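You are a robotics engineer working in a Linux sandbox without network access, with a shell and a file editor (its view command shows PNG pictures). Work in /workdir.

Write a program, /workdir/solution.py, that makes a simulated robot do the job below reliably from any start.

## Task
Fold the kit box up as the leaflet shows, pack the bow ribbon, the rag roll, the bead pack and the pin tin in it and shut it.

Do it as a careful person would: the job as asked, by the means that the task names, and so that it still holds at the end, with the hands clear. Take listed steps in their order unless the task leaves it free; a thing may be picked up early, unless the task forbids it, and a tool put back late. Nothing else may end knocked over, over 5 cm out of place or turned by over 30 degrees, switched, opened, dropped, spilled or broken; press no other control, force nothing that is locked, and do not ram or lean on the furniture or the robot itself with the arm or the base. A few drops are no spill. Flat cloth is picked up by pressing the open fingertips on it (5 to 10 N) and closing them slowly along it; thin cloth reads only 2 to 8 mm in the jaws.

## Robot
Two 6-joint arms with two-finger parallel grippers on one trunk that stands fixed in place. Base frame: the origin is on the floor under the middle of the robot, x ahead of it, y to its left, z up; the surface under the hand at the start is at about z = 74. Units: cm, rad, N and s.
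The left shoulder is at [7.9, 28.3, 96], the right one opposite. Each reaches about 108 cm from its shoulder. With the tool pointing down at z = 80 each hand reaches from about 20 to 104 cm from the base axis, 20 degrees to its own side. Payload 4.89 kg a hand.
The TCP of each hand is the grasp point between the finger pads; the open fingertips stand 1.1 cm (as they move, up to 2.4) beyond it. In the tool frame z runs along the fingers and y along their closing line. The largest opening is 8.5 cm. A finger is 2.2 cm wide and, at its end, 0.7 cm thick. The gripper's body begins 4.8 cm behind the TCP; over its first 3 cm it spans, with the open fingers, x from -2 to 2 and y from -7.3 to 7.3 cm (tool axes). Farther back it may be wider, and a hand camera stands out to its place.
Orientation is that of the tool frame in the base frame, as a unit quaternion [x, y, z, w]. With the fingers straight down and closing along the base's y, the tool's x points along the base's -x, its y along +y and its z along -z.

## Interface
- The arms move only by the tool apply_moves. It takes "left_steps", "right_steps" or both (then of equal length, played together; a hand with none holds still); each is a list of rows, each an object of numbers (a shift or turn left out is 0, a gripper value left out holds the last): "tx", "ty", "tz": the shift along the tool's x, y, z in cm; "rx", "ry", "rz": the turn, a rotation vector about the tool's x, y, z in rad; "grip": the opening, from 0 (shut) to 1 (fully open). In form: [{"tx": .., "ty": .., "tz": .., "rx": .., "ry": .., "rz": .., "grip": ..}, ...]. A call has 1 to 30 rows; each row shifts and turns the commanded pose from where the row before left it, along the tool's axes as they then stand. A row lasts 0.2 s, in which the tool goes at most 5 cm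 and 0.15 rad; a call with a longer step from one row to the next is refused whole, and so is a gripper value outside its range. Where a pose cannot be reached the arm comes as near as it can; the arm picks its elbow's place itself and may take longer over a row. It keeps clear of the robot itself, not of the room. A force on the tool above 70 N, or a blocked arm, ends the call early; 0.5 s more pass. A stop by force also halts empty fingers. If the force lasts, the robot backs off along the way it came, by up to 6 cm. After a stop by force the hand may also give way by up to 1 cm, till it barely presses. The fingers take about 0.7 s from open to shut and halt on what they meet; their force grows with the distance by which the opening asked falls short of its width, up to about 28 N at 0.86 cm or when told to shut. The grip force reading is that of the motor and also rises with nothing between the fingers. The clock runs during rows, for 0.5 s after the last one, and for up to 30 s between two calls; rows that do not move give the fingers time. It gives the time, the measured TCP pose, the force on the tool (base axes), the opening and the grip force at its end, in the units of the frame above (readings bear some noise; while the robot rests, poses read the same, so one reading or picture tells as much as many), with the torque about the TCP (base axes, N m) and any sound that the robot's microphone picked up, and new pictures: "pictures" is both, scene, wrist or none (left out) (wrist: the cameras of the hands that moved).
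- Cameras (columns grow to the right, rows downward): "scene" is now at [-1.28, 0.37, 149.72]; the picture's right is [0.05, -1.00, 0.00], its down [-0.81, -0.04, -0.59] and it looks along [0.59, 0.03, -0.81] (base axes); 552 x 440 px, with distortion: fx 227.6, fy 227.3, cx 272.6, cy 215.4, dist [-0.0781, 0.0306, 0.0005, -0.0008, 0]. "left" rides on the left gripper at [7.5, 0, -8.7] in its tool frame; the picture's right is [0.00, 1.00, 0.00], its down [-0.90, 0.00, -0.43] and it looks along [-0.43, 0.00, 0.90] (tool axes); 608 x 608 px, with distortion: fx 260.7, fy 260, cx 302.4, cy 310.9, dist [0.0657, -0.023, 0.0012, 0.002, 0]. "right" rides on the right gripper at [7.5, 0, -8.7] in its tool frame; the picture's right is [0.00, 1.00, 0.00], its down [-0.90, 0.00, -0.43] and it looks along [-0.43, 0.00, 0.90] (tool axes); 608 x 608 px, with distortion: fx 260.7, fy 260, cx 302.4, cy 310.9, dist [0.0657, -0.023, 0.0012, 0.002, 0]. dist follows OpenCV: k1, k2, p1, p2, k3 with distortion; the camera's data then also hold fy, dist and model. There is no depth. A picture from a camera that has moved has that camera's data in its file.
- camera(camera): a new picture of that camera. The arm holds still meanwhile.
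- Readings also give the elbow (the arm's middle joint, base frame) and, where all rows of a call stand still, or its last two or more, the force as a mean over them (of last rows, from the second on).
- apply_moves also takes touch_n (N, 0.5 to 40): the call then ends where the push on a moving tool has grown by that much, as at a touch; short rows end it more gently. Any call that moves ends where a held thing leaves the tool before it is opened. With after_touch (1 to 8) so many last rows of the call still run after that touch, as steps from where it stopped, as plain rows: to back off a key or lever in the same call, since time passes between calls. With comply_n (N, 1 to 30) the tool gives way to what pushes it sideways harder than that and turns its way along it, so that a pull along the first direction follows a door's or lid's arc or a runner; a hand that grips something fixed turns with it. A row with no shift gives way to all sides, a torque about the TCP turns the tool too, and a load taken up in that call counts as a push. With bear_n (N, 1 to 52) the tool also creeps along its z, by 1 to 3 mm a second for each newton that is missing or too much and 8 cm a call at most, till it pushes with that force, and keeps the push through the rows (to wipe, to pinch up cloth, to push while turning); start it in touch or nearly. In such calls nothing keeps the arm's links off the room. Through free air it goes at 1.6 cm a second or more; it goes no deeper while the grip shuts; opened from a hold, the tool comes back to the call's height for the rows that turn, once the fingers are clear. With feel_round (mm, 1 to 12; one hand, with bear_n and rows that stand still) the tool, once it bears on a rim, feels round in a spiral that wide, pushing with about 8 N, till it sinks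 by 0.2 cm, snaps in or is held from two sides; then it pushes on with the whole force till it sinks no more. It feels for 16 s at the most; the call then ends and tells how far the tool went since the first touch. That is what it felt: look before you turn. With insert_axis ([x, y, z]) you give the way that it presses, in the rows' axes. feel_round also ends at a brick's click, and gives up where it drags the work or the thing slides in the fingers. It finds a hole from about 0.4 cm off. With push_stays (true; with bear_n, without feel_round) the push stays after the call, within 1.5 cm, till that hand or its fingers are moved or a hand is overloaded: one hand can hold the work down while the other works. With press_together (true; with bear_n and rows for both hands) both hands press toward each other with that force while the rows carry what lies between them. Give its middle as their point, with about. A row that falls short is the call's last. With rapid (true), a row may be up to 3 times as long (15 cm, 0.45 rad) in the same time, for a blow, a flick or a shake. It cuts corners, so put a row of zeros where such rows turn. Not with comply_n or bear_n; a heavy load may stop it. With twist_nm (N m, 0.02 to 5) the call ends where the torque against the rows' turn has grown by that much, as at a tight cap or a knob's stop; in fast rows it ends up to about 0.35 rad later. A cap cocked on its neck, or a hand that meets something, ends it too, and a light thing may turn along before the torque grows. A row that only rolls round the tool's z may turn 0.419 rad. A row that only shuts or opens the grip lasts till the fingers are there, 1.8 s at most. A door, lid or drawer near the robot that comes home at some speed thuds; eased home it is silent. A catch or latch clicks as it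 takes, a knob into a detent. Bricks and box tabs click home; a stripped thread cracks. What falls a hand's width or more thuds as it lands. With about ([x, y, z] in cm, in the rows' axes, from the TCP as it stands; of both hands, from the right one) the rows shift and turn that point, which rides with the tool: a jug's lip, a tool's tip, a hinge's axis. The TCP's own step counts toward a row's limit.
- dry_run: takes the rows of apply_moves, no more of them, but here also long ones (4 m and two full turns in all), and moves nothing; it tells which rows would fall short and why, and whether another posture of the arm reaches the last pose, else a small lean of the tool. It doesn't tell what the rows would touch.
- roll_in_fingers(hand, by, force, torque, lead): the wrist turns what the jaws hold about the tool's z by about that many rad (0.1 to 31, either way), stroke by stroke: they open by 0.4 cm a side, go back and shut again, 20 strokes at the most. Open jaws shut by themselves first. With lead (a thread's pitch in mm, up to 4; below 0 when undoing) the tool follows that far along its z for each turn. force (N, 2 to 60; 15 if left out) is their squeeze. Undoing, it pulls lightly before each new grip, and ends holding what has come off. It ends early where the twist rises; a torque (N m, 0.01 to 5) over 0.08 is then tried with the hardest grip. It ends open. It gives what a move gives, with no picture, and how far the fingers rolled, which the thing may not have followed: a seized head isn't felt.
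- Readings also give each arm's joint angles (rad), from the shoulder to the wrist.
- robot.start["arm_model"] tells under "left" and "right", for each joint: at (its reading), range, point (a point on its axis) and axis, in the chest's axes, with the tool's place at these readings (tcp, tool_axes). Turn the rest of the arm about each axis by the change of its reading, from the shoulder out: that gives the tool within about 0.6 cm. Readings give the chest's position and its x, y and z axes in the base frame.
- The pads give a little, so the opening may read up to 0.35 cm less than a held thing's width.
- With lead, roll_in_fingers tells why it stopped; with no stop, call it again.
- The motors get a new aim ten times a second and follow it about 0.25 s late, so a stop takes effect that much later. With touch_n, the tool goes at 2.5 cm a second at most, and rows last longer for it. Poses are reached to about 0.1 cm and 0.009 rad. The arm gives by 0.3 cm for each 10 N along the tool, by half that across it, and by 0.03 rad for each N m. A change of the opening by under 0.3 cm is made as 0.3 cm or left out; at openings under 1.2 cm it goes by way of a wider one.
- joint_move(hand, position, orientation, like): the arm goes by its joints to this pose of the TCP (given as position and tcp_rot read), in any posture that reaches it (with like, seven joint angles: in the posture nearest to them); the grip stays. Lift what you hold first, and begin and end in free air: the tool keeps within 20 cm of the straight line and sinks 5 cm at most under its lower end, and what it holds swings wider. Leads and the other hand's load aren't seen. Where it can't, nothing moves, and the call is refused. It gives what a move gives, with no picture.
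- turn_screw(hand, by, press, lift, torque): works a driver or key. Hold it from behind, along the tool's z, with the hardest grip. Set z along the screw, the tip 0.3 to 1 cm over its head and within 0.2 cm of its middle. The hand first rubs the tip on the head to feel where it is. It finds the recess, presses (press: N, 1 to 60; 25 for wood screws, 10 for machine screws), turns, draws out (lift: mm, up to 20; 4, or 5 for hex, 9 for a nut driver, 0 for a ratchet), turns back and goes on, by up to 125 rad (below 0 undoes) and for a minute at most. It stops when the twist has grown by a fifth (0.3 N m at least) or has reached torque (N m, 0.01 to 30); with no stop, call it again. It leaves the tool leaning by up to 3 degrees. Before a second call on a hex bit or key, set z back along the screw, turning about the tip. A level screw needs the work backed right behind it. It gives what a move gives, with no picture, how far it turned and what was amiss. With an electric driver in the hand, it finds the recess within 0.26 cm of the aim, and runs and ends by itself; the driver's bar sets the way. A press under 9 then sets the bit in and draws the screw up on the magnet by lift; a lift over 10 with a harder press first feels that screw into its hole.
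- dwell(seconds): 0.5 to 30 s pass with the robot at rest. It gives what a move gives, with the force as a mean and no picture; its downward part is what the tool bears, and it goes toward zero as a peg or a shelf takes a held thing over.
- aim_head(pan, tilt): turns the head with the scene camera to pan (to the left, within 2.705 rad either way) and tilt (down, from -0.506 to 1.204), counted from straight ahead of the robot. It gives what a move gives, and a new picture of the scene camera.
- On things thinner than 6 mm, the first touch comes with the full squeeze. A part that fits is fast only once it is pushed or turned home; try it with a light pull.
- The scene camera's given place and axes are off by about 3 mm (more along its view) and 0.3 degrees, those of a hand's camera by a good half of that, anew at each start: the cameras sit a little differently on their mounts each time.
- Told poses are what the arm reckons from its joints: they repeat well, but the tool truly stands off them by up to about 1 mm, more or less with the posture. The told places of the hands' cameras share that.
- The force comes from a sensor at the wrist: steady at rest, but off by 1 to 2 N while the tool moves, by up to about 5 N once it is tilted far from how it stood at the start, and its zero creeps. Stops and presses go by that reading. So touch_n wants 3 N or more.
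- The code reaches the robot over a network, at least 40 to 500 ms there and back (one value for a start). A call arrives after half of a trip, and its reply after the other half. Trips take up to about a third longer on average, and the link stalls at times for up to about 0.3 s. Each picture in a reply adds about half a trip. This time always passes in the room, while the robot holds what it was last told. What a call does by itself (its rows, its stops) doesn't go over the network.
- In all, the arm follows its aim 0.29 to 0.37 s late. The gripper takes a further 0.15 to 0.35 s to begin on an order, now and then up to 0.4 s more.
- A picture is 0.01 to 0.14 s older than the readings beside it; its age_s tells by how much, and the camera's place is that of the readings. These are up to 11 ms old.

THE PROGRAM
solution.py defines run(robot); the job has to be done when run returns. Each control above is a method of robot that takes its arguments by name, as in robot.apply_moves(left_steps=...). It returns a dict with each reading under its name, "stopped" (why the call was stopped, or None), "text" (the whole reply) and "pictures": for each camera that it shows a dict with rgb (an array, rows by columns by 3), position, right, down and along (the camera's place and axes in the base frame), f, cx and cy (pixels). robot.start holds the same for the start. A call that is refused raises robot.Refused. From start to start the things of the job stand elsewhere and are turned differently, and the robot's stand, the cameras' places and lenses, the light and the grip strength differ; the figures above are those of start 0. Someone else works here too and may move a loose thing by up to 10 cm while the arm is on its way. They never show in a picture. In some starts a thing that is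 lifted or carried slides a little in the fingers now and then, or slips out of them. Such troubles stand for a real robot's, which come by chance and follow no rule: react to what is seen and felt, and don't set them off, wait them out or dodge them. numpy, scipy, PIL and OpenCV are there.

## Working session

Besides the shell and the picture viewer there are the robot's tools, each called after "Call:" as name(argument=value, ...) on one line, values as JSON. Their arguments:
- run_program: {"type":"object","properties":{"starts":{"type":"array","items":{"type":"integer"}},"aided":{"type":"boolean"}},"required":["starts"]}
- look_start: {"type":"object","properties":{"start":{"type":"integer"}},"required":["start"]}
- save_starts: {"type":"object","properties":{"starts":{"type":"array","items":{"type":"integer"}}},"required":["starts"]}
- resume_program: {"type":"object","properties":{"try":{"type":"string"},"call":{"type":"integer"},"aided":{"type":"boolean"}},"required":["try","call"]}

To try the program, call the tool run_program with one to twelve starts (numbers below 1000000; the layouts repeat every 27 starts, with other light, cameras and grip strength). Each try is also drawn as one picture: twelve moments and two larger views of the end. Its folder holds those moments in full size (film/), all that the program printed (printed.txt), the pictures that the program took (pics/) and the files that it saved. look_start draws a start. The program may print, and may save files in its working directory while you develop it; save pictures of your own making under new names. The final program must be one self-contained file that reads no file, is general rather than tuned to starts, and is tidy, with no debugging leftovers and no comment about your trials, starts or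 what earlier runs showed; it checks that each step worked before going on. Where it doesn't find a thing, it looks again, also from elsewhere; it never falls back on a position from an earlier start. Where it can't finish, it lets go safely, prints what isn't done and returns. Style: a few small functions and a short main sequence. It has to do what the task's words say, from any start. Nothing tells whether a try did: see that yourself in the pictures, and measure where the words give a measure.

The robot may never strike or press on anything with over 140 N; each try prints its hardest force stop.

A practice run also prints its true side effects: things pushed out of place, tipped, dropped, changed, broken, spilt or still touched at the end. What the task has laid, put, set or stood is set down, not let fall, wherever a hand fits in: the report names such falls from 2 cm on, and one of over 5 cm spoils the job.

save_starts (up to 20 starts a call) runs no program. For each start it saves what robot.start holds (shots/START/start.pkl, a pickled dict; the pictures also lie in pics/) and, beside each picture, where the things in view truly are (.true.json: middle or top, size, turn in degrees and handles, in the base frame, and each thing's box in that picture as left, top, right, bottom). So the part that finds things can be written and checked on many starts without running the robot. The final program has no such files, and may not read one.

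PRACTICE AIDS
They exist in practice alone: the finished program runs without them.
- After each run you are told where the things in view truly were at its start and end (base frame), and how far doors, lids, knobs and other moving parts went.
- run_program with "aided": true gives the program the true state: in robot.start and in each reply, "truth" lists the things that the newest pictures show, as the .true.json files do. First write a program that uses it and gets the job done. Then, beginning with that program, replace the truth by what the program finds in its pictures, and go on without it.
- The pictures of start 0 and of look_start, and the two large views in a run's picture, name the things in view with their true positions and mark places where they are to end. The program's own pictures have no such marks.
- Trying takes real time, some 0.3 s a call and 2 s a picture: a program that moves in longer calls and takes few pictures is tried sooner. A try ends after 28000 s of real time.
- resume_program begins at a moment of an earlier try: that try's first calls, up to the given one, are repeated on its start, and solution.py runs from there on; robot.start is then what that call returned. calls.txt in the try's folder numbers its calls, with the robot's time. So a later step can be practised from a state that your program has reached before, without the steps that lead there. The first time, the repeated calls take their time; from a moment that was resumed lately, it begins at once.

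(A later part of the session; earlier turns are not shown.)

```bash
cd /workdir && cat src/b_rig.py src/c_fold.py
```

```text
# ---------------------------------------------------------------- the robot and what it knows

class Cell:
    """The robot with its commanded poses, the box's state and the things to keep clear of."""

    def __init__(self, robot):
        self.robot, self.reply = robot, robot.start
        self.aim = {hand: self.measured(hand) for hand in SIDE}
        self.origin, self.yaw = np.array([0, 0, TABLE]), 0.0
        self.angles = dict.fromkeys(PANELS, 0.0)
        self.fixtures = np.zeros((1, 3))

    def measured(self, hand):
        R = Rotation.from_quat(self.reply[hand + '_tcp_rot']).as_matrix()
        gap = float(np.clip(self.reply[hand + '_finger_gap'], 0, 8.5))
        return self.reply[hand + '_position'] + tip_length(gap) * R[:, 2], R, gap

    def force(self, hand):
        return np.array(self.reply[hand + '_wrist_force'], float)

    def place(self, points):
        """Box frame to base frame."""
        return points @ rot(Z, self.yaw).T + self.origin

    def world(self, poses):
        B = rot(Z, self.yaw)
        return [(B @ tip + self.origin, B @ R, gap) for tip, R, gap in poses]

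    def rows(self, hand, poses, step):
        """Rows for apply_moves, each with the number of the pose that it leads to."""
        for k, ((tip0, R0, gap0), (tip1, R1, gap1)) in enumerate(zip([self.aim[hand]] + poses, poses)):
            shift = tip1 - tip_length(gap1) * R1[:, 2] - tip0 + tip_length(gap0) * R0[:, 2]
            turn = Rotation.from_matrix(R0.T @ R1).as_rotvec()
            n = 1 + int(max(np.linalg.norm(shift) / step, np.linalg.norm(turn) / 0.145))
            for i in range(n):
                axes = R0 @ Rotation.from_rotvec(turn * i / n).as_matrix()
                values = np.r_[axes.T @ shift / n, turn / n, gap1 / 8.5]
                yield k, dict(zip(('tx', 'ty', 'tz', 'rx', 'ry', 'rz', 'grip'), map(float, values)))

    def move(self, hand, poses, step=4.5, holding=False, **options):
        """Go through poses of the base frame; tells whether the last one was reached."""
        numbers, rows = zip(*self.rows(hand, poses, step))
        for i in range(0, len(rows), 30):
            self.reply = self.robot.apply_moves(**{hand + '_steps': list(rows[i:i + 30])}, **options)
            done = not self.reply['stopped'] and 'out of reach' not in self.reply['text']
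            if not done:
                break
        note(self, hand, done, options)
        if done and 'bear_n' not in options:
            self.aim[hand] = poses[-1]
            return True
        tip, R, gap = self.measured(hand)
        self.aim[hand] = tip + (tip_length(poses[-1][2]) - tip_length(gap)) * R[:, 2], R, poses[-1][2]
        lost = re.search(r'row (\d+).*left the tool', self.reply['text'])
        if lost and not holding:
            return self.move(hand, poses[numbers[min(i + int(lost[1]), len(rows) - 1)]:], step, **options)
        return done

    def work(self, hand, poses, step=4.5, **options):
        """Go through poses of the box frame, all the way."""
        if not self.move(hand, self.world(poses), step, **options):
            raise Failed(f'the {hand} arm was stopped: {self.reply["stopped"] or "out of reach"}')

    def obstacles(self, skip=()):
        return cKDTree(np.r_[self.fixtures, self.place(card_cloud(self.angles, skip))])

    def room(self, hand, poses, obstacles):
        """Spheres of the arm at these poses, and for each pose the least margin to things and joint ends."""
        centres, joints = arm_spheres(hand, poses)
        things = obstacles.query(centres[:, :35], distance_upper_bound=12)[0] - RADII[:35]
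        things[:, :TIPS] += 1.0
        table = centres[:, TIPS:, 2] - RADII[TIPS:] - TABLE
        own = np.linalg.norm(centres[:, :23, None] - centres[:, None, 38:], axis=3) - RADII[:23, None] - RADII[38:]
        return centres, np.min([joints, things.min(1), table.min(1), own.min((1, 2)) - 1], 0)

    def travel(self, hand, goal):
        """Go to a pose of the base frame through free air, round the other arm if need be."""
        start, obstacles = self.aim[hand], self.obstacles()
        other = arm_spheres(OTHER[hand], [self.aim[OTHER[hand]]])[0]

        def clearance(path):
            centres, room = self.room(hand, path, obstacles)
            return min(room.min(), apart(centres, other) - 1)
        wanted = min(1.5, clearance([start]), clearance([goal])) - 0.2
        middle, best = (start[0] + goal[0]) / 2, (-np.inf, None)
        back = unit((shoulder(hand) - middle) * [1, 1, 0])
        detours = [[]] + [[(middle + up * Z + near * back + aside * SIDE[hand] * np.cross(back, Z), R, goal[2])]
                          for aside in (0, 12, 24, -12) for near in (0, 12, -12, 24) for up in (0, 8, 16)
                          for R in (goal[1], start[1])]
        for via in detours:
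            stops = [start] + via + [goal]
            path = [pose for a, b in zip(stops, stops[1:]) for pose in blend(hand, a, b)]
            best = max(best, (clearance(path), path), key=lambda item: item[0])
            if best[0] >= wanted:
                break
        if best[0] < min(wanted, 0) - 0.5:
            raise Failed(f'no free way for the {hand} arm')
        if not self.move(hand, best[1]):
            raise Failed(f'the {hand} arm was stopped on its way')

    def park(self, hand):
        """Swing an arm aside, clear of the box and of the other arm."""
        way = (self.origin - shoulder(hand)) * [1, 1, 0]
        way = rot(Z, 42 * SIDE[hand]) @ unit(way)
        tip = shoulder(hand) + 48 * way + 8 * Z
        self.travel(hand, (tip, upright(-way), self.aim[hand][2]))

    def plan(self, jobs, pins=None, skip=(), fits=lambda job, pin: True):
        """Choose a hand, its path and the other hand's pin with the most room all round.

        jobs and pins are lists of (cost, poses in the box frame, ...).
        """
        def ranked(hand, options, obstacles):
            paths = [self.world(option[1]) for option in options]
            centres, room = self.room(hand, sum(paths, []), obstacles)
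            cuts = np.cumsum([len(path) for path in paths])[:-1]
            rated = [(min(r.min(), 2.5) - option[0], r.min(), c[:, :35], option)
                     for option, c, r in zip(options, np.split(centres, cuts), np.split(room, cuts))]
            return sorted(rated, key=lambda item: -item[0])
        best, soft, hard = (-np.inf,), self.obstacles(skip), self.obstacles()
        for hand in SIDE:
            holds = ranked(OTHER[hand], pins, hard)[:150] if pins else []
            for score, room, centres, job in ranked(hand, jobs, soft)[:80]:
                if not pins and score > best[0]:
                    best = score, room, hand, job, None
                for pin_score, pin_room, pin_centres, pin in holds:
                    least = min(room, pin_room, 2.5)
                    if least - job[0] - pin[0] > best[0] and fits(job, pin):
                        least = min(least, apart(centres, pin_centres, RADII[:35], RADII[:35]) - 0.5)
                        best = max(best, (least - job[0] - pin[0], least, hand, job, pin), key=lambda item: item[0])
        print('   plan', best[2], 'room %.1f' % best[1])
        if best[1] < 0.5: explain(self, best[2], self.world(best[3][1]), soft)
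        if best[1] < -0.3:
            raise Failed('no way to place the hands')
        return best[2:]


# ---------------------------------------------------------------- folding

def pin_options(spots, gaps=(8.0,)):
    """Open fingertips on the card, leaning about their closing line with the camera on top."""
    options = []
    for (x, y), way, lean, gap in itertools.product(spots, range(0, 360, 30), (10, 25, 38), gaps):
        R = rot(np.cross(Z, heading(way)), lean) @ upright(-heading(way))
        pose = np.array([x, y, 0.3 + 1.1 * sin(lean)]) - 1.1 * cos(lean) * heading(way), R, gap
        options.append((lean / 100 + (8 - gap) / 10, [pose, raised(pose, 7)], np.array([x, y, 0]), way, lean))
    return options


def press(cell, hand, pose, force=40):
    """Pin the card; the push stays while the other hand works."""
    cell.travel(hand, cell.world([raised(pose, 7)])[0])
    cell.work(hand, [raised(pose, 1.5), raised(pose, 0.05)], step=2)
    down = [float(v) for v in pose[1].T @ -Z]
    cell.move(hand, [cell.aim[hand]] * 8, bear_n=force, push_stays=True, insert_axis=down)


def release(cell, hand, by=7):
    goal = raised(cell.aim[hand], by)
    if not cell.move(hand, [raised(cell.aim[hand], 1.5), goal], step=2):
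        cell.move(hand, [goal], step=2)


def astride(crease, u, R0, inner, tilt, gap):
    """Jaws across a crease, tilted inward, with the inner fingertip at (out, up) of it."""
    R = rot(np.cross(u, Z), tilt) @ R0
    out, up = np.array(inner) + gap / 2 * np.array([cos(tilt), sin(tilt)])
    return crease * [1, 1, 0] + out * u + up * Z + 1.1 * np.sign(np.round(R0[2, 0], 3)) * R[:, 0], R, gap


def stroke(site, length, start, push=1.1, squeeze=0.6):
    """One finger pins the card, the other sticks to a low panel's edge and lifts it as the hand tilts."""
    inset, height = 7.9 - length * cos(start), max(length * sin(start), 0.2)
    poses = [astride(*site, (-inset, 0.3), -2, 8.5)]
    for tilt in np.r_[-2, -2, np.arange(-2, 20, 1.5)]:
        tip = np.array([-inset, 0.3 + 0.7 * sin(max(tilt, 0))])
        foot = tip + height * np.array([-sin(tilt), cos(tilt)]) - [0, 0.15]
        along = foot @ [cos(tilt), sin(tilt)]
        gap = np.sqrt(along ** 2 + length ** 2 - foot @ foot) - along
        poses.append(astride(*site, tip + [squeeze / 2 + push * sin(tilt), -push], tilt, gap - squeeze))
    return poses


def scoop(site, length, start, over):
    """Pinch a panel between its edge and its inner face, so that it stands up in the jaws, and tilt it over."""
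    height = min(length * sin(start) - 0.3, 2.4)

    def at(angle, gap):
        width = (0.3 + height * cos(angle)) / sin(angle)
        middle = length * cos(angle) + 0.15 * sin(angle) - width / 2
        return astride(*site, (middle - gap / 2, length * sin(angle) - height - SINK), 0, gap)
    angles = np.arange(start, 90.1, 0.5)
    widths = (0.3 + height * cos(angles)) / sin(angles)
    gaps = np.arange(widths[0] - LEAD, 1.2, -0.33)
    poses = [at(start, widths[0] + 1.2)] + [at(start, gaps[0] if len(gaps) else 0.0)] * 3
    angle = start
    for gap in gaps[1:]:
        poses.append(at(angle, gap))
        angle = np.interp(-gap - LEAD, -widths, angles)
        poses += [at(angle, gap)]
    poses += [at(a, 0.0) for a in np.r_[angle, np.linspace(angle, 90, 10)]]
    radius = length - height - SINK / 2
    return poses, [astride(*site, (-radius * sin(t), 0.15 + radius * cos(t)), t, 0.0) for t in np.linspace(0, over - 90, 12)]


def topple(site, length, start, over):
    """Shut fingertips press on a standing panel's edge and lead it down inward."""
    return [astride(*site, (length * cos(a), 0.15 + length * sin(a) + 0.15 * abs(cos(a)) - np.interp(a, [90, 130], [0.35, 0.15])), 0, 0.0)
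            for a in np.r_[start, np.linspace(start, over, 20)]]


def fold_up(cell, name, length, over, places):
    """Lift a wall, wing or flap and bend it over, till it stands by itself."""
    _, middle, u, _ = PANELS[name]
    across = np.cross(Z, u)
    family = [n for n in PANELS if name in (n, PANELS[n][0])]
    jobs = []
    for t, camera, lean in itertools.product(places, (1, -1), (-24, -12, 0, 12, 24)):
        site = middle + t * across, u, rot(u, lean) @ upright(camera * across)
        path = stroke(site, length, 0, 0, 0)
        jobs.append((abs(lean) / 15 + abs(t) / 10, [raised(path[0], 7), path[0], path[-1], scoop(site, length, 20, TILT)[1][-1]], site))
    hand, (_, path, site), _ = cell.plan(jobs, skip=family)
    cell.park(OTHER[hand])
    cell.travel(hand, cell.world(path[:1])[0])
    for _ in range(9):
        start = max(cell.angles[name], 0)
        if length * sin(start) < EDGE:
            first, *poses = stroke(site, length, start)
            cell.work(hand, [raised(first, 3), raised(first, 0.5), raised(first, -1.1)], step=2)
            cell.move(hand, cell.world(poses))
            report(cell, hand, 'stroke', name)
            cell.move(hand, cell.world([raised(poses[-1], 1.1)[:2] + (8.5,)] * 3 + [raised(first, 6)]))
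        elif start < 74:
            (first, *poses), tilts = scoop(site, length, start, TILT)
            cell.work(hand, [raised(first, 5), raised(first, 1.0), first], step=2)
            cell.move(hand, cell.world(poses))
            report(cell, hand, 'scooped f %.1f' % cell.reply[hand + '_finger_force'], name)
            cell.move(hand, cell.world(tilts))
            report(cell, hand, 'tilted', name)
            if over < 150:
                cell.robot.dwell(seconds=30)
            cell.move(hand, cell.world(tilts[::-2] + [tilts[0]] + [tilts[0][:2] + (4.0,)] * 3 + [raised(tilts[0], 5)[:2] + (4.0,)]))
        elif over < 150:
            return
        else:
            poses = topple(site, length, start, over)
            cell.work(hand, [raised(poses[0], 3)] * 4 + [raised(poses[0], 0.8)], step=2)
            cell.move(hand, cell.world(poses))
            report(cell, hand, 'toppled', name)
            cell.move(hand, cell.world([raised(p, 0.5) for p in poses[:4:-2]] + [raised(poses[0], 6)]))
            report(cell, hand, '     rest', name)
            true_state(cell)
            return
        report(cell, hand, '     rest', name)
        true_state(cell)
    raise Failed(f'the {name} does not stand')


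def ear_grip(name, angles, turn, camera):
    """Jaws on an ear's faces, with the fingers along its crease."""
    _, crease, way, _ = PANELS[name]
    out = np.sign(crease[0]) * X
    R, t = folded(name, {**angles, name: turn})
    x = camera * way
    grip = R @ (np.array([12.9 * out[0], crease[1], 0.15]) + 5.2 * way) + t, R @ np.column_stack([x, np.cross(-out, x), -out]), 0.0
    return grip


def fold_ear(cell, name, over=153, hold=10):
    start, side = cell.angles[name], PANELS[name][0]
    corner = PANELS[name][1] * Y + PANELS[side][1] * X
    jobs = []
    for camera in (1, -1):
        path = [ear_grip(name, cell.angles, a, camera) for a in np.linspace(start, over, 24)]
        jobs.append((0, [backed(gaping(path[0], 3), 7)] + path[::4] + path[-1:], path))
    pins = pin_options([(x, y) for x in (-4, 4) for y in (-17.5, 19, 27)])
    hand, (_, (above, *_), path), pin = cell.plan(jobs, pins, skip=[name, side])
    cell.park(hand)
    press(cell, OTHER[hand], pin[1][0], 25); print(pin[2:])
    cell.travel(hand, cell.world([above])[0])
    cell.work(hand, [gaping(path[0], 3)] + path[:1] * 5, step=2)
    lifted = [raised(turned(pose, corner, X, 1.5 * np.sign(corner[1])), 0.25) for pose in path]
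    cell.work(hand, lifted)
    report(cell, hand, 'roll', name, side)
    cell.robot.dwell(seconds=hold)
    end = int(np.interp(97, [start, over], [0, 23]))
    free = gaping(path[end], 3)
    cell.work(hand, lifted[:end:-1] + [path[end]] + [free] * 4 + [backed(free, 7)])
    release(cell, OTHER[hand])
    report(cell, hand, '   rest', name, side); true_state(cell)


def tip_over(cell, wall, over=92):
    """Hold a side wall and tip the box onto its front or back wall, so that the table folds that wall."""
    _, pivot, ahead, _ = PANELS[wall]
    axis, jobs = np.cross(Z, ahead), []
    for name, camera, lean, at in itertools.product(('left side', 'right side'), (1, -1), (25, 35, 45, 55), (5.0,)):
        _, crease, way, _ = PANELS[name]
        R, t = folded(name, cell.angles)
        x = camera * Y
        grip = R @ (crease + 2.4 * way + at * ahead) + t, R @ np.column_stack([x, np.cross(-way, x), -way]), 0.0
        grip = turned(grip, backed(grip, 1.2)[0], R @ Z * np.sign(R[0, 2] * axis[0]), -lean)
        path = [raised(turned(grip, pivot, axis, a), 0.05) for a in np.linspace(0, over, 26)]
        above = gaping((grip[0] + 6 * R @ way, *grip[1:]), 3)
        jobs.append((abs(lean - 45) / 30, [above] + path[::5], path, (name, camera, lean, at)))
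    hand, (_, (above, *_), path, info), _ = cell.plan(jobs, skip=[n for n in PANELS if 'side' in n or 'ear' in n]); print(info)
    cell.park(OTHER[hand])
    cell.travel(hand, cell.world([above])[0])
    cell.work(hand, [gaping(path[0], 3)] + path[:1] * 5, step=2)
    for i in range(1, 26, 5):
        cell.work(hand, path[i:i + 5]); report(cell, hand, 'tipped %.0f' % (over * (i + 4) / 25), wall)
    cell.robot.dwell(seconds=20)
    cell.work(hand, path[::-1] + [gaping(path[0], 3)] * 4 + [above])
    report(cell, hand, '   rest', wall); true_state(cell)


ROLL = ('front', 'top', 'inner')


def on_inner(front, top, inner, along, lift):
    return on_panel('inner', dict(zip(ROLL, (front, top, inner))), np.array([0, -15.14 - along, -lift]))


def finger_on(state, camera):
    """state: the three creases, distance along the inner wall, lift off it, lean, gap, finger (-1 outer, 1 inner)."""
    *place, lean, gap, finger = state
    turn = rot(X, -lean)
    return on_inner(*place) - finger * gap / 2 * turn @ Y, turn @ upright(camera * X), gap


def gripping(front, top, inner, along, gap=0):
    return front, top, inner, along, -0.15, front + top + inner - 90, gap, 0


def squeezing(front, top, inner, less):
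    """One fingertip on the inner wall and one on the front wall, equally far from their fold."""
    span = on_inner(front, top, inner, 3.5, 0) - on_panel('front', {'front': front}, np.array([0, -11, 0]))
    return front, top, inner, 3.5, -0.2, -np.degrees(np.arctan2(span[2], span[1])), np.linalg.norm(span) - less, 1


def through(keys, camera, n):
    keys = np.array(keys, float)
    return [finger_on(s, camera) for a, b in zip(keys, keys[1:]) for s in np.linspace(a, b, n + 1)[1:]]


def rolling(front, top, inner):
    """States of the front wall and of the hand, from the first grip till the inner wall hangs in the box."""
    return [(gripping(front, top, inner, 3.3), 0), (gripping(88, 12, 12, 3.3), 12), (gripping(91, 35, 29, 3.3), 10),
            ((91, 35, 29, 3.3, 0, 65, 0.3, -1), 1), ((91, 36, 30, 3.3, 0, 64, 3, -1), 8), ((91, 42, 33, 3.3, 0, 20, 3, -1), 10),
            ((91, 45, 35, 3.3, 0, -15, 3, -1), 8), ((91, 45, 35, 3.3, 0, -15, 0, -1), 10), ((91, 45, 35, 3.3, 0, 0, 0, 1), 5),
            ((91, 45, 38, 3.3, 0, -2, 3, 1), 10), ((90, 90, 25, 3.3, -0.3, 18, 3, 1), 10), ((90, 70, 15, 3.3, 0, 0, 3, 1), 8),
            ((90, 70, 15, 3.3, 0, -2, 6.5, 1), 10), ((90, 72, 16, 3.3, 0, -35, 6.5, 1), 8), (squeezing(90, 76, 18, 0.2), 4),
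            (squeezing(90, 90, 35, 0.5), 8), (squeezing(90, 90, 60, 0.5), 8)]


def pinching(camera, height, gap):
    return np.array([0, -8.82 + max(gap - 1, 0) / 2, height]), upright(camera * X), gap


def roll_in(cell):
    """Roll the inner wall over the ears and pinch it against the front wall."""
    now = [cell.angles[name] for name in ROLL]
    keys, jobs = rolling(*now), []
    for camera in (1, -1):
        path = [finger_on(gripping(*now, along, 3), camera) for along in (9, 3.3)] + [finger_on(key, camera) for key, _ in keys]
        jobs.append((0, path, camera))
    hand, (_, (outside, around, grip, *_), camera), _ = cell.plan(jobs, skip=ROLL + ('left front ear', 'right front ear'))
    cell.park(OTHER[hand])
    cell.travel(hand, cell.world([outside])[0])
    cell.work(hand, [around] + [grip] * 5, step=2)
    for i, ((a, _), (b, n)) in enumerate(zip(keys, keys[1:])):
        cell.move(hand, cell.world(through([a, b], camera, n)))
        if i in (1, 8, 9, 12, 15): report(cell, hand, f'key {i + 1}', *ROLL)
    cell.move(hand, cell.world([pinching(camera, z, 3.2) for z in (2.2, 2.2, 2.2, 1.5, 0.9, 0.9)]
                               + [pinching(camera, 0.8, gap) for gap in (2.8, 2.4, 2, 1.6, 1.2, 0, 0, 0, 0, 0, 0)]))
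    for lean in (0, 0, 6, -6, 0, 6, -6, 0):
        print('   gap', cell.reply[hand + '_finger_gap'])
        if cell.reply[hand + '_finger_gap'] < 1.15:
            break
        shut = pinching(camera, 0.8, 0)
        cell.move(hand, cell.world([turned(shut, shut[0], X, lean)] * 12))
    report(cell, hand, 'pinch', *ROLL)
    free = gaping(pinching(camera, 0.8, 0), 5)
    cell.move(hand, cell.world([free] * 4 + [raised(free, 9)]))
    report(cell, hand, 'rest', *ROLL); true_state(cell)
    top = np.array([0, -8.7, 4.0]), upright(camera * X), 0.0
    cell.move(hand, cell.world([raised(top, 5)] * 4 + [raised(top, 2), top, top, raised(top, 7)]), step=0.7)
    report(cell, hand, 'pressed', *ROLL); true_state(cell)
```

```bash
cd /workdir && cat src/dev.py exp_all.py exp_pack.py exp_lid3.py exp_survey.py t6.py devutil.py; cat p.sh mont.py mk.sh
```

```text
# ---------------------------------------------------------------- DEV
np.set_printoptions(precision=2, suppress=True, linewidth=200)
TRUE = {}
TNAME = {'front': 'front wall', 'top': 'wall top', 'inner': 'inner wall', 'back': 'back wall', 'flap': 'lid flap', 'left wing': 'left lid wing', 'right wing': 'right lid wing'}
def absorb(reply):
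    tr = reply.get('truth') or []
    if isinstance(tr, dict): tr = tr.get('things', [])
    new = {t['name']: t for t in tr}; TRUE.update(new)
    if reply.get('pictures'): NEW.clear(); NEW.update(new)
    return new
def note(cell, hand, done, options):
    absorb(cell.reply)
    extra = [l for l in cell.reply['text'].split('\n') if not l.startswith(('time', 'left_', 'right_', 'chest', 'head', 'left joints', 'right joints')) and 'changed by as much' not in l]
    if extra and ('bear_n' not in options or not done): print('   !', hand, ' | '.join(extra)[:300])
def report(cell, hand, tag, *names):
    new = absorb(cell.robot.camera(camera=hand)); B = rot(Z, cell.yaw)
    if any('kit box ' + TNAME.get(n, n) not in new for n in names): new.update(absorb(cell.robot.camera(camera=OTHER[hand])))
    print(f"[{cell.reply['time']:.0f}] {tag}:", ' '.join(f"{n}={new['kit box ' + TNAME.get(n, n)]['now']}" for n in dict.fromkeys(names) if 'kit box ' + TNAME.get(n, n) in new),
          'err', (cell.measured(hand)[0] - cell.aim[hand][0]) @ B, 'F', cell.force(hand) @ B, 'gap', cell.reply[hand + '_finger_gap'], cell.origin[:2], '%.1f' % cell.yaw)
def true_state(cell):
    for hand in ('scene', 'left', 'right'):
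        absorb(cell.robot.camera(camera=hand)) if hand == 'scene' and not NEW else None
    for n in PANELS:
        t = TRUE.get('kit box ' + TNAME.get(n, n))
        if t: cell.angles[n] = t['now']
    P, Q = [], []
    for n, (parent, crease, way, _) in PANELS.items():
        t = NEW.get('kit box ' + TNAME.get(n, n) if parent else 'kit box')
        if t and n in PIVOT: P.append(on_panel(parent or 'base', cell.angles, np.array([*PIVOT[n], 0.15]))[:2]); Q.append(t.get('pivot', t['centre'])[:2])
    P, Q = np.array(P), np.array(Q)
    if len(P) < 3: print('   few truths', len(P)); return
    p, q = P - P.mean(0), Q - Q.mean(0)
    cell.yaw = np.degrees(np.arctan2((p[:, 0] * q[:, 1] - p[:, 1] * q[:, 0]).sum(), (p * q).sum()))
    cell.origin = np.r_[Q.mean(0) - rot(Z, cell.yaw)[:2, :2] @ P.mean(0), TABLE]
NEW = {}
PIVOT = {'base': (0, 0), 'front': (0, -9.16), 'top': (0, -14.46), 'inner': (0, -15.14), 'back': (0, 9.16), 'lid': (0, 14.45), 'flap': (0, 31.75), 'left side': (-10.15, 0), 'right side': (10.15, 0), 'left wing': (-9.7, 23.1), 'right wing': (9.7, 23.1),
 'left front ear': (-12.88, -8.82), 'right front ear': (12.88, -8.82), 'left back ear': (-12.88, 8.82), 'right back ear': (12.88, 8.82)}
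def true_fixtures(cell, leaflet):
    pts = [np.array([[16, y, z] for y in range(-58, 59, 2) for z in (72, 76, 80)], float)]
    for n in ('goods board', 'bow ribbon', 'rag roll', 'bead pack', 'pin tin'):
        if n in TRUE:
            t = TRUE[n]; s = t['size']
            pts.append(np.array([[a, b, s[2] / 2] for a in np.linspace(-s[0] / 2, s[0] / 2, 12) for b in np.linspace(-s[1] / 2, s[1] / 2, 30)]) @ rot(Z, t['yaw']).T + t['centre'])
    x, y, yaw = leaflet
    pts.append(np.array([[a, s * 9.65 * (1 - z / 26.5), z] for a in np.linspace(-21, 21, 22) for z in np.linspace(0, 26.5, 15) for s in (1, -1)]) @ rot(Z, yaw).T + [x, y, TABLE])
    cell.fixtures = np.concatenate(pts)
def explain(cell, hand, poses, obstacles):
    centres, joints = arm_spheres(hand, poses)
    things = obstacles.query(centres[:, :35], distance_upper_bound=12)[0] - RADII[:35]; things[:, :TIPS] += 1
    table = centres[:, TIPS:, 2] - RADII[TIPS:] - TABLE
    print('      joints', joints, 'things', things.min(1), things.argmin(1), 'table', table.min(1))
LEAD, SINK, TILT, EDGE = 0.4, 0.5, 146, 1.7
def pack_true(cell, name, spot):
    t = TRUE[name]; c = np.array(t['centre'], float); c[2] = 75.3
    width = min(t['size'][:2]); yaw = TRUE['goods board']['yaw']
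    B = rot(Z, -cell.yaw)
    jobs = []
    for a, b in itertools.product((0, 180) if name == 'bead pack' else (0, 45, 90, 135, 180, 225, 270, 315), (1, -1)):
        take = B @ (c - cell.origin), B @ upright(heading(yaw + a)), width + 2
        put = np.array([*spot, 0.75]), upright(b * Y), width + 1
        jobs.append((0, [raised(take, 9), take, raised(put, 9), put]))
    hand, (_, (over, take, above, put)), _ = cell.plan(jobs)
    cell.park(OTHER[hand])
    cell.travel(hand, cell.world([over])[0])
    held = width - 1.5
    cell.work(hand, [take] + [gaping(take, held)] * 5 + [gaping(over, held)])
    cell.travel(hand, cell.world([gaping(above, held)])[0])
    cell.work(hand, [gaping(put, held)] + [put] * 4 + [above], step=2.5)

def run(robot):
    global TILT
    cell = Cell(robot); absorb(robot.start); true_state(cell)
    fix = lambda: true_fixtures(cell, (103.5, 10.9, -40))
    fix()
    TILT = 149
    for n in ('left side', 'right side'): fold_up(cell, n, 5.35, 140, (0, -3, 3))
    for n in ('left front ear', 'right front ear', 'left back ear', 'right back ear'): fold_ear(cell, n)
    tip_over(cell, 'front')
    roll_in(cell)
    TILT = 146
    fold_up(cell, 'left wing', 4.5, 168, (0,))
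    fold_up(cell, 'right wing', 4.5, 168, (0,))
    fold_up(cell, 'flap', 4.5, 172, (0,))
    cell.park('right'); cell.park('left'); absorb(robot.camera(camera='scene')); true_state(cell)
    for name, spot in zip(('bow ribbon', 'rag roll', 'bead pack', 'pin tin'), ((3.6, 4), (3.6, -3), (-3.6, 4), (-3.6, -3))):
        t = TRUE.pop(name); fix(); TRUE[name] = t
        cell.fixtures = cell.fixtures[cell.fixtures[:, 2] > 75.1]
        pack_true(cell, name, spot); TRUE.pop(name)
    cell.park('right'); cell.park('left'); absorb(robot.camera(camera='scene')); true_state(cell); print(cell.origin, cell.yaw, cell.angles)
def pack_true(cell, name, spot):
    t = TRUE[name]; c = np.array(t['centre'], float); c[2] = 75.3
    width = min(t['size'][:2]); yaw = TRUE['goods board']['yaw']
    B = rot(Z, -cell.yaw)
    jobs = []
    for a, b in itertools.product((0, 180) if name == 'bead pack' else (0, 45, 90, 135, 180, 225, 270, 315), (1, -1)):
        take = B @ (c - cell.origin), B @ upright(heading(yaw + a)), width + 2
        put = np.array([*spot, 0.75]), upright(b * Y), width + 1
        jobs.append((0, [raised(take, 9), take, raised(put, 9), put]))
    hand, (_, (over, take, above, put)), _ = cell.plan(jobs)
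    cell.park(OTHER[hand])
    cell.travel(hand, cell.world([over])[0])
    held = width - 1.5
    cell.work(hand, [take] + [gaping(take, held)] * 5 + [gaping(over, held)])
    cell.travel(hand, cell.world([gaping(above, held)])[0])
    cell.work(hand, [gaping(put, held)] + [put] * 4 + [above], step=2.5)


def pack_all(cell):
    fix = lambda: true_fixtures(cell, (103.5, 10.9, -40))
    for name, spot in zip(('bow ribbon', 'rag roll', 'bead pack', 'pin tin'), ((3.6, 3), (-3.6, 3), (3.6, -3.5), (-3.6, -3.5))):
        t = TRUE.pop(name); fix(); TRUE[name] = t
        cell.fixtures = cell.fixtures[cell.fixtures[:, 2] > 75.1]
        pack_true(cell, name, spot); TRUE.pop(name)
LEAD, SINK, TILT, EDGE = 0.4, 0.5, 146, 1.7
LID = ('back', 'lid', 'flap', 'left wing', 'right wing')
def slid(cell):
    import copy
    c = copy.copy(cell); c.angles = dict(cell.angles); true_state(c); print('      slid', ((c.origin - cell.origin) @ rot(Z, cell.yaw))[:2], '%.1f' % (c.yaw - cell.yaw))

def carried(pose, name, angles):
    R, t = folded(name, angles)
    return R @ pose[0] + t, R @ pose[1], pose[2]

def setup(robot, x, y, yaw):
    cell = Cell(robot); absorb(robot.start); true_fixtures(cell, (103.5, 10.9, -40))
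    cell.origin = np.array([x, y, 74]); cell.yaw = yaw
    cell.angles.update({n: 90 for n in PANELS if n not in ('back', 'lid', 'base')})
    cell.fixtures = cell.fixtures[np.linalg.norm(cell.fixtures - cell.origin, axis=1) > 12]
    return cell

def raise_lid(cell, way, back):
    jobs = []
    for s, camera, lean, y in itertools.product((1, -1), (1, -1), (30, 40, 50, 60), (21, 23, 25)):
        grip = np.array([9.7 * s, y, 0.6 + 1.1 * sin(lean)]), rot(X, -lean) @ upright(camera * Y), 0.0
        path, down = ([raised(carried(grip, 'lid', {'back': b, 'lid': l}), 0.05) for b, l in w] for w in (way, back))
        jobs.append((0, [backed(gaping(path[0], 3), 7)] + path[::4] + path[-1:], path, down, (s, camera, lean, y)))
    hand, (_, (above, *_), path, down, info), _ = cell.plan(jobs, skip=LID); print(info)
    cell.park(OTHER[hand])
    cell.travel(hand, cell.world([above])[0])
    cell.work(hand, [gaping(path[0], 3)] + path[:1] * 5, step=2)
    for i in range(0, len(path), 5):
        cell.work(hand, path[i:i + 5]); report(cell, hand, f'up {way[min(i + 4, len(way) - 1)]}', *LID)
    wing = 'right wing' if info[0] > 0 else 'left wing'
    R, t = folded('lid', dict(zip(('back', 'lid'), back[-1])))
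    bent = turned(down[-1], R @ PANELS[wing][1] + t, R @ np.cross(PANELS[wing][2], Z), 10)
    free = gaping(bent, 3.5)
    cell.work(hand, down + [bent] + [free] * 4 + [backed(free, 7)])
    report(cell, hand, 'rest', *LID); true_state(cell)

def behind_lid(state):
    """Both fingertips against the lid's back, or against its top edge while that stands out farther."""
    back, total, along, lean = state
    point, edge = on_panel('lid', {'back': back, 'lid': total - back}, np.array([[0, 14.45 + along, 0], [0, 31.9, 0]]))
    turn = rot(X, -lean)
    return np.array([0, max(point[1], edge[1]), point[2]]) + 1.1 * turn @ Y, turn @ upright(Y), 7.0

def on_flap(state, camera):
    """The lower fingertip on the flap's outer face."""
    total, flap, down, tilt, slack = state
    gap = min(down * sin(flap) / sin(180 - total + tilt) + slack, 8.5)
    point = on_panel('flap', {'back': 90, 'lid': total - 90, 'flap': flap}, np.array([0, 31.75 + down, 0]))
    turn = rot(X, tilt)
    return point + gap / 2 * turn @ Y, turn @ upright(camera * X), gap

def shut_lid(cell):
    b0, l0, f0 = cell.angles['back'], cell.angles['lid'], cell.angles['flap']
    keys = np.array([(b0, b0 + l0, 15, 0), (62, 90, 14.5, 0), (88, 128, 14.3, 0), (90, 138, 12, 10), (90, 148, 7.5, 20)])
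    path = [behind_lid(k) for a, b in zip(keys, keys[1:]) for k in np.linspace(a, b, 8)]
    first = path[0][0] + 1.5 * Y, *path[0][1:]
    turn = rot(X, -15)
    stop = np.array([0, 9.35, 4.3]) + 1.1 * turn @ Y, turn @ upright(Y), 7.0
    tuck = np.array([(148, f0, 3, 30, 2), (151, f0 + 6, 3, 30, 2), (151, 85, 3, 30, 2), (151, 108, 3, 30, 1), (160, 108, 3, 30, 0.4), (168.5, 108, 3, 30, 0.3)])
    jobs = [(0, [backed(on_flap(tuck[0], camera), 6)] + [on_flap(k, camera) for k in tuck], camera) for camera in (1, -1)]
    pins = [(0, [path[-1], stop])]
    cell.angles.update(back=90, lid=58)
    hand, (_, (above, *_), camera), _ = cell.plan(jobs, pins, skip=LID) if 0 else ('left', jobs[0], 0)
    for j in jobs: print('apart', apart(arm_spheres('left', cell.world(j[1]))[0], arm_spheres('right', cell.world(pins[0][1]))[0]), arm_spheres('left', cell.world(j[1]))[1], arm_spheres('right', cell.world([first] + pins[0][1]))[1])
    _, (above, *_), camera = max(jobs, key=lambda j: arm_spheres('left', cell.world(j[1]))[1].min() + apart(arm_spheres('left', cell.world(j[1]))[0], arm_spheres('right', cell.world(pins[0][1]))[0]))
    cell.angles.update(back=b0, lid=l0)
    rear = OTHER[hand]
    cell.park(hand)
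    cell.travel(rear, cell.world([backed(first, 6)])[0])
    cell.work(rear, [first] + path); report(cell, rear, 'held', *LID); slid(cell)
    cell.angles.update(back=90, lid=58)
    cell.travel(hand, cell.world([above])[0])
    cell.work(hand, [on_flap(k, camera) for k in np.linspace(tuck[0], tuck[1], 4)], step=2); report(cell, hand, 'taken', *LID); slid(cell)
    cell.work(rear, [(stop[0] + [0, 1, 4], *stop[1:]), (stop[0] + Y, *stop[1:]), stop], step=2); report(cell, rear, 'stop', *LID); slid(cell)
    for a, b in zip(tuck[1:], tuck[2:]):
        path = [on_flap(k, camera) for k in np.linspace(a, b, 8)[1:]]
        cell.work(hand, path); report(cell, hand, f'tuck {b}', *LID); slid(cell)
    def on_lid(total, tilt, gap):
        turn = rot(X, tilt)
        return on_panel('lid', {'back': 90, 'lid': total - 90}, np.array([0, 27.8, 0])) - gap / 2 * turn @ Y, turn @ upright(camera * X), gap
    keys = np.array([(168.5, 30, path[-1][2]), (170, 15, 5.2), (175, 8, 5.5), (181.5, 8, 5.5)])
    for a, b in zip(keys, keys[1:]):
        path = [on_lid(*k) for k in np.linspace(a, b, 8)[1:]]
        cell.work(hand, path); report(cell, hand, f'down {b}', *LID)
    cell.reply = cell.robot.dwell(seconds=30)
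    cell.work(hand, [raised(path[-1], 1)], step=0.2); report(cell, hand, 'free', *LID)
    cell.work(hand, [raised(path[-1], 14)], step=1); report(cell, hand, 'free', *LID)
    cell.work(rear, [(stop[0] + Y, *stop[1:]), (stop[0] + [0, 3, 14], *stop[1:])], step=2)
    for i in range(4): cell.reply = cell.robot.dwell(seconds=30); report(cell, rear, 'free', *LID)
def run(robot):
    cell = setup(robot, 65.47, -6.32, -134.4)
    cell.angles.update(back=41.8, lid=22.8, flap=68.2)
    shut_lid(cell)
    absorb(robot.camera(camera='scene'))
import json
def sight(target, way, slant, roll, far=30):
    """A pose from which the hand's camera sees a point above the fingers."""
    R = rot(Z, way) @ rot(Y, slant) @ upright(heading(roll)) @ rot(Y, 8.5)
    eye = target + far * (sin(slant) * heading(way) + cos(slant) * Z)
    return eye - R @ [7.5, 0, -8.7 - tip_length(8.5)], R, 8.5
def run(robot):
    cell = Cell(robot); absorb(robot.start)
    for hand in SIDE:
        way = heading(72 * SIDE[hand])
        cell.travel(hand, (shoulder(hand) + 46 * way + 12 * Z, upright(-way), 8.5))
    b = TRUE['kit box']; cell.origin = np.array([*b['centre'][:2], 74.]); cell.yaw = b['yaw']
    absorb(robot.aim_head(pan=float(np.arctan2(b['centre'][1], b['centre'][0])) * 0.8, tilt=0.94))
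    lf = TRUE.get('box leaflet'); print(lf)
    true_fixtures(cell, (*lf['centre'][:2], lf['yaw']) if lf else (*cell.place(np.array([-31., 0, 0]))[:2], cell.yaw + 90))
    for target, way in (((0, 0, 0), 0), ((0, 0, 0), 180), ((0, 20, 0), 90), ((0, -25, 0), 270)):
        jobs = [(abs(turn) / 30 + abs(slant - 35) / 20, [sight(np.array(target), way + turn, slant, roll)], (turn, slant, roll)) for turn in (0, 30, -30, 60, -60, 90, -90) for slant in (35, 20, 5) for roll in (0, 90, 180, 270)]
        hand, (_, (pose,), info), _ = cell.plan(jobs); print(hand, info)
        cell.park(OTHER[hand]); cell.travel(hand, cell.world([pose])[0]); absorb(robot.camera(camera=hand))
    json.dump(TRUE, open('true.json', 'w'))
import numpy as np, cv2, sys
from devutil import truth, start, montage
exec(open('src/a_geom.py').read())
def project(pic, points):
    d = (points - pic['position']) @ np.array([pic['right'], pic['down'], pic['along']]).T
    x, y = np.moveaxis(d[..., :2] / np.maximum(d[..., 2:], 0.1), -1, 0)
    k1, k2, p1, p2, k3 = pic['dist']
    r2 = np.minimum(x * x + y * y, 2.8)
    g = 1 + r2 * (k1 + r2 * (k2 + r2 * k3))
    return np.stack([pic['f'] * (x * g + 2 * p1 * x * y + p2 * (r2 + 2 * x * x)) + pic['cx'],
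                     pic['fy'] * (y * g + p1 * (r2 + 2 * y * y) + 2 * p2 * x * y) + pic['cy']], -1)
G = np.dstack(np.meshgrid(np.arange(10, 140.), np.arange(-120, 60.), [74.], indexing='ij')).reshape(130, 3, 180).transpose(0, 2, 1) if 0 else np.stack(np.meshgrid(np.arange(10, 140.), np.arange(-120, 60.), 74., indexing='ij'), -1)[:, :, 0]
ims=[]
for s in (1,4,8,17,19,13):
    st=start(s)
    for c in ('scene','left','right'):
        pic=st['pictures'][c]; rgb=cv2.GaussianBlur(pic['rgb'],(0,0),1).astype(np.float32)+1
        w=3*(rgb[...,0]-rgb[...,2])/rgb.sum(2)
        uv=project(pic,G).astype(np.float32)
        o=cv2.remap(pic['rgb'],uv[...,0],uv[...,1],cv2.INTER_LINEAR); ow=cv2.remap(w,uv[...,0],uv[...,1],cv2.INTER_LINEAR)
        ims+= [o, cv2.applyColorMap(np.clip((ow+0.6)*170,0,255).astype(np.uint8),cv2.COLORMAP_TURBO)[...,::-1].copy()]
        v=ow[o.max(2)>70]; print(s,c,np.round(np.percentile(v,[5,15,30,50,70,85,95]),2))
montage(ims,6,'m1.png',1.3)
import json,pickle,numpy as np,cv2
from PIL import Image
def truth(s):
    T={}
    for c in ['scene','left','right']:
        for t in json.load(open(f'shots/{s}/pics/000_{c}.true.json'))['things']: T[t['name']]=t
    return T
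def start(s): return pickle.load(open(f'shots/{s}/start.pkl','rb'))
def loadpic(path):
    d=json.load(open(path+'.json')); d={k:(np.array(v,float) if isinstance(v,list) else v) for k,v in d.items()}
    d['rgb']=np.array(Image.open(path+'.png').convert('RGB')); return d
def project(pic,P):
    d=np.asarray(P,float)-pic['position']; z=d@pic['along']; zz=np.where(z>0.1,z,np.nan)
    x=d@pic['right']/zz; y=d@pic['down']/zz
    k1,k2,p1,p2,k3=pic['dist']; r2=x*x+y*y; g=1+k1*r2+k2*r2*r2+k3*r2**3
    g=np.where(r2<2.6,g,np.nan)
    return np.stack([pic['f']*(x*g+2*p1*x*y+p2*(r2+2*x*x))+pic['cx'],pic['fy']*(y*g+p1*(r2+2*y*y)+2*p2*x*y)+pic['cy']],-1)
def rz(a): return np.array([[np.cos(a),-np.sin(a),0],[np.sin(a),np.cos(a),0],[0,0,1]])
def ortho(pic,c,yaw,xr,yr,ppc,z):
    xs=np.arange(xr[0],xr[1],1/ppc); ys=np.arange(yr[1],yr[0],-1/ppc)
    X,Y=np.meshgrid(xs,ys); P=np.stack([X,Y,0*X],-1)@rz(yaw).T+[c[0],c[1],z]
    uv=np.nan_to_num(project(pic,P),nan=-9).astype(np.float32)
    return cv2.remap(pic['rgb'],uv[...,0],uv[...,1],cv2.INTER_CUBIC)
def montage(ims,cols,path,scale=1):
    ims=[Image.fromarray(m) if isinstance(m,np.ndarray) else (Image.open(m) if isinstance(m,str) else m) for m in ims]
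    w=max(m.size[0] for m in ims);h=max(m.size[1] for m in ims)
    W=Image.new('RGB',(w*cols,h*((len(ims)+cols-1)//cols)))
    for i,m in enumerate(ims): W.paste(m,((i%cols)*w,(i//cols)*h))
    if scale!=1: W=W.resize((int(W.size[0]*scale),int(W.size[1]*scale)),Image.LANCZOS)
    W.save(path)
d=$(ls -d /workdir/runs/* | tail -${2:-1} | head -1); cut -c1-${1:-170} $d/printed.txt
import sys,glob,cv2,numpy as np
d=glob.glob(f'runs/{sys.argv[1]}*')[0]; size=int(sys.argv[2]); ims=[]
for n in sys.argv[3:]:
    f=glob.glob(f'{d}/pics/{n}*.png')[0]; im=cv2.imread(f); im=cv2.resize(im,(size,size*im.shape[0]//im.shape[1]),interpolation=cv2.INTER_AREA)
    im=np.pad(im,((0,size-im.shape[0]),(0,0),(0,0))); cv2.putText(im,n,(5,20),0,0.6,(0,255,255),2); ims.append(im)
c=min(len(ims),max(1,1250//size))
while len(ims)%c: ims.append(0*ims[0])
cv2.imwrite('m1.png',np.vstack([np.hstack(ims[i:i+c]) for i in range(0,len(ims),c)]))
cd /workdir && cat src/[a-c]_*.py src/dev.py exp.py > solution.py && python3 -m pyflakes solution.py 2>/dev/null; python3 -c "import ast;ast.parse(open('solution.py').read())"
```

```bash
cd /workdir && ls runs/076_start0/pics runs/076_start0; python3 mont.py 076 620 $(ls runs/076_start0/pics/*.png | xargs -n1 basename | cut -c1-3 | uniq | tail -4); cat shots/0/pics/000_scene.true.json | python3 -c "
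import json,sys
d=json.load(sys.stdin)
print([k for k in d])
for t in d['things']: print(t)"
```

```text
runs/076_start0:
calls.txt
film
film.png
pics
printed.txt
solution.py
true.json

runs/076_start0/pics:
000_left.json
000_left.png
000_right.json
000_right.png
000_scene.json
000_scene.png
004_scene.json
004_scene.png
009_left.json
009_left.png
013_left.json
013_left.png
019_right.json
019_right.png
023_left.json
023_left.png
['time_s', 'things']
{'name': 'kit box', 'centre': [75.0, -6.9, 74.1], 'size': [20.3, 18.3, 0.3], 'yaw': -140.0, 'tilt': 0, 'foot_top_z': [74.0, 74.3], 'box': [267, 161, 326, 203]}
{'name': 'bow ribbon', 'centre': [57.6, 25.5, 76.1], 'size': [5.4, 5.4, 2.5], 'yaw': 156.0, 'tilt': 0, 'foot_top_z': [74.9, 77.4], 'box': [213, 197, 227, 210]}
{'name': 'kit box inside', 'top': [75.1, -7.0, 74.3], 'size': [17.6, 14.6], 'yaw': -140.0}
{'name': 'rag roll', 'centre': [54.2, 17.7, 76.2], 'size': [5.2, 5.2, 2.6], 'yaw': 156.0, 'tilt': 0, 'foot_top_z': [74.9, 77.5], 'box': [230, 204, 244, 218]}
{'name': 'bead pack', 'centre': [50.8, 10.2, 76.1], 'size': [6.0, 4.4, 2.4], 'yaw': 156.0, 'tilt': 0, 'foot_top_z': [74.9, 77.3], 'box': [246, 210, 263, 227]}
{'name': 'pin tin', 'centre': [47.4, 2.7, 76.0], 'size': [5.0, 5.0, 2.2], 'yaw': 156.0, 'tilt': 0, 'foot_top_z': [74.9, 77.1], 'box': [267, 220, 279, 233]}
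{'name': 'kit box right side', 'centre': [65.2, -15.1, 74.1], 'moves': 'turns', 'axis': [-0.64, 0.77, 0.0], 'pivot': [67.2, -13.4, 74.1], 'now': 0.0, 'shut_open': [90.0, 0.0], 'box': [297, 185, 334, 210]}
{'name': 'kit box right front ear', 'centre': [57.7, -6.1, 74.1], 'handles': [[56.6, -4.1, 74.1]], 'moves': 'turns', 'axis': [0.77, 0.64, 0.0], 'pivot': [59.5, -8.4, 74.1], 'now': -0.0, 'shut_open': [90.0, 0.0], 'box': [286, 203, 304, 215]}
{'name': 'goods board', 'centre': [52.5, 14.1, 74.4], 'size': [11.0, 34.0, 0.9], 'yaw': 156.0, 'tilt': 0, 'foot_top_z': [74.0, 74.9], 'box': [204, 194, 289, 245]}
{'name': 'kit box right back ear', 'centre': [72.7, -24.1, 74.1], 'handles': [[74.5, -25.6, 74.1]], 'moves': 'turns', 'axis': [-0.77, -0.64, 0.0], 'pivot': [70.8, -21.9, 74.1], 'now': 0.0, 'shut_open': [90.0, 0.0], 'box': [326, 180, 341, 192]}
{'name': 'kit box front wall', 'centre': [67.5, 2.2, 74.1], 'moves': 'turns', 'axis': [0.77, 0.64, 0.0], 'pivot': [69.2, 0.1, 74.1], 'now': -0.0, 'shut_open': [90.0, 0.0], 'box': [259, 177, 296, 209]}
{'name': 'kit box inner wall', 'centre': [63.7, 6.7, 74.1], 'handles': [[62.5, 8.1, 74.1]], 'moves': 'turns', 'axis': [0.77, 0.64, 0.0], 'pivot': [65.3, 4.7, 74.1], 'now': -0.0, 'shut_open': [90.0, 0.0], 'box': [249, 182, 285, 215]}
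{'name': 'kit box wall top', 'centre': [65.5, 4.5, 74.1], 'moves': 'turns', 'axis': [0.77, 0.64, 0.0], 'pivot': [65.8, 4.2, 74.1], 'now': -0.0, 'shut_open': [90.0, 0.0], 'box': [258, 182, 286, 209]}
{'name': 'kit box left front ear', 'centre': [77.3, 10.3, 74.1], 'handles': [[75.1, 11.4, 74.1]], 'moves': 'turns', 'axis': [0.77, 0.64, 0.0], 'pivot': [79.3, 8.1, 74.1], 'now': -0.0, 'shut_open': [90.0, 0.0], 'box': [253, 171, 268, 181]}
{'name': 'kit box back wall', 'centre': [82.6, -16.0, 74.1], 'moves': 'turns', 'axis': [-0.77, -0.64, 0.0], 'pivot': [80.9, -13.9, 74.1], 'now': -0.0, 'shut_open': [90.0, 0.0], 'box': [297, 157, 334, 185]}
```

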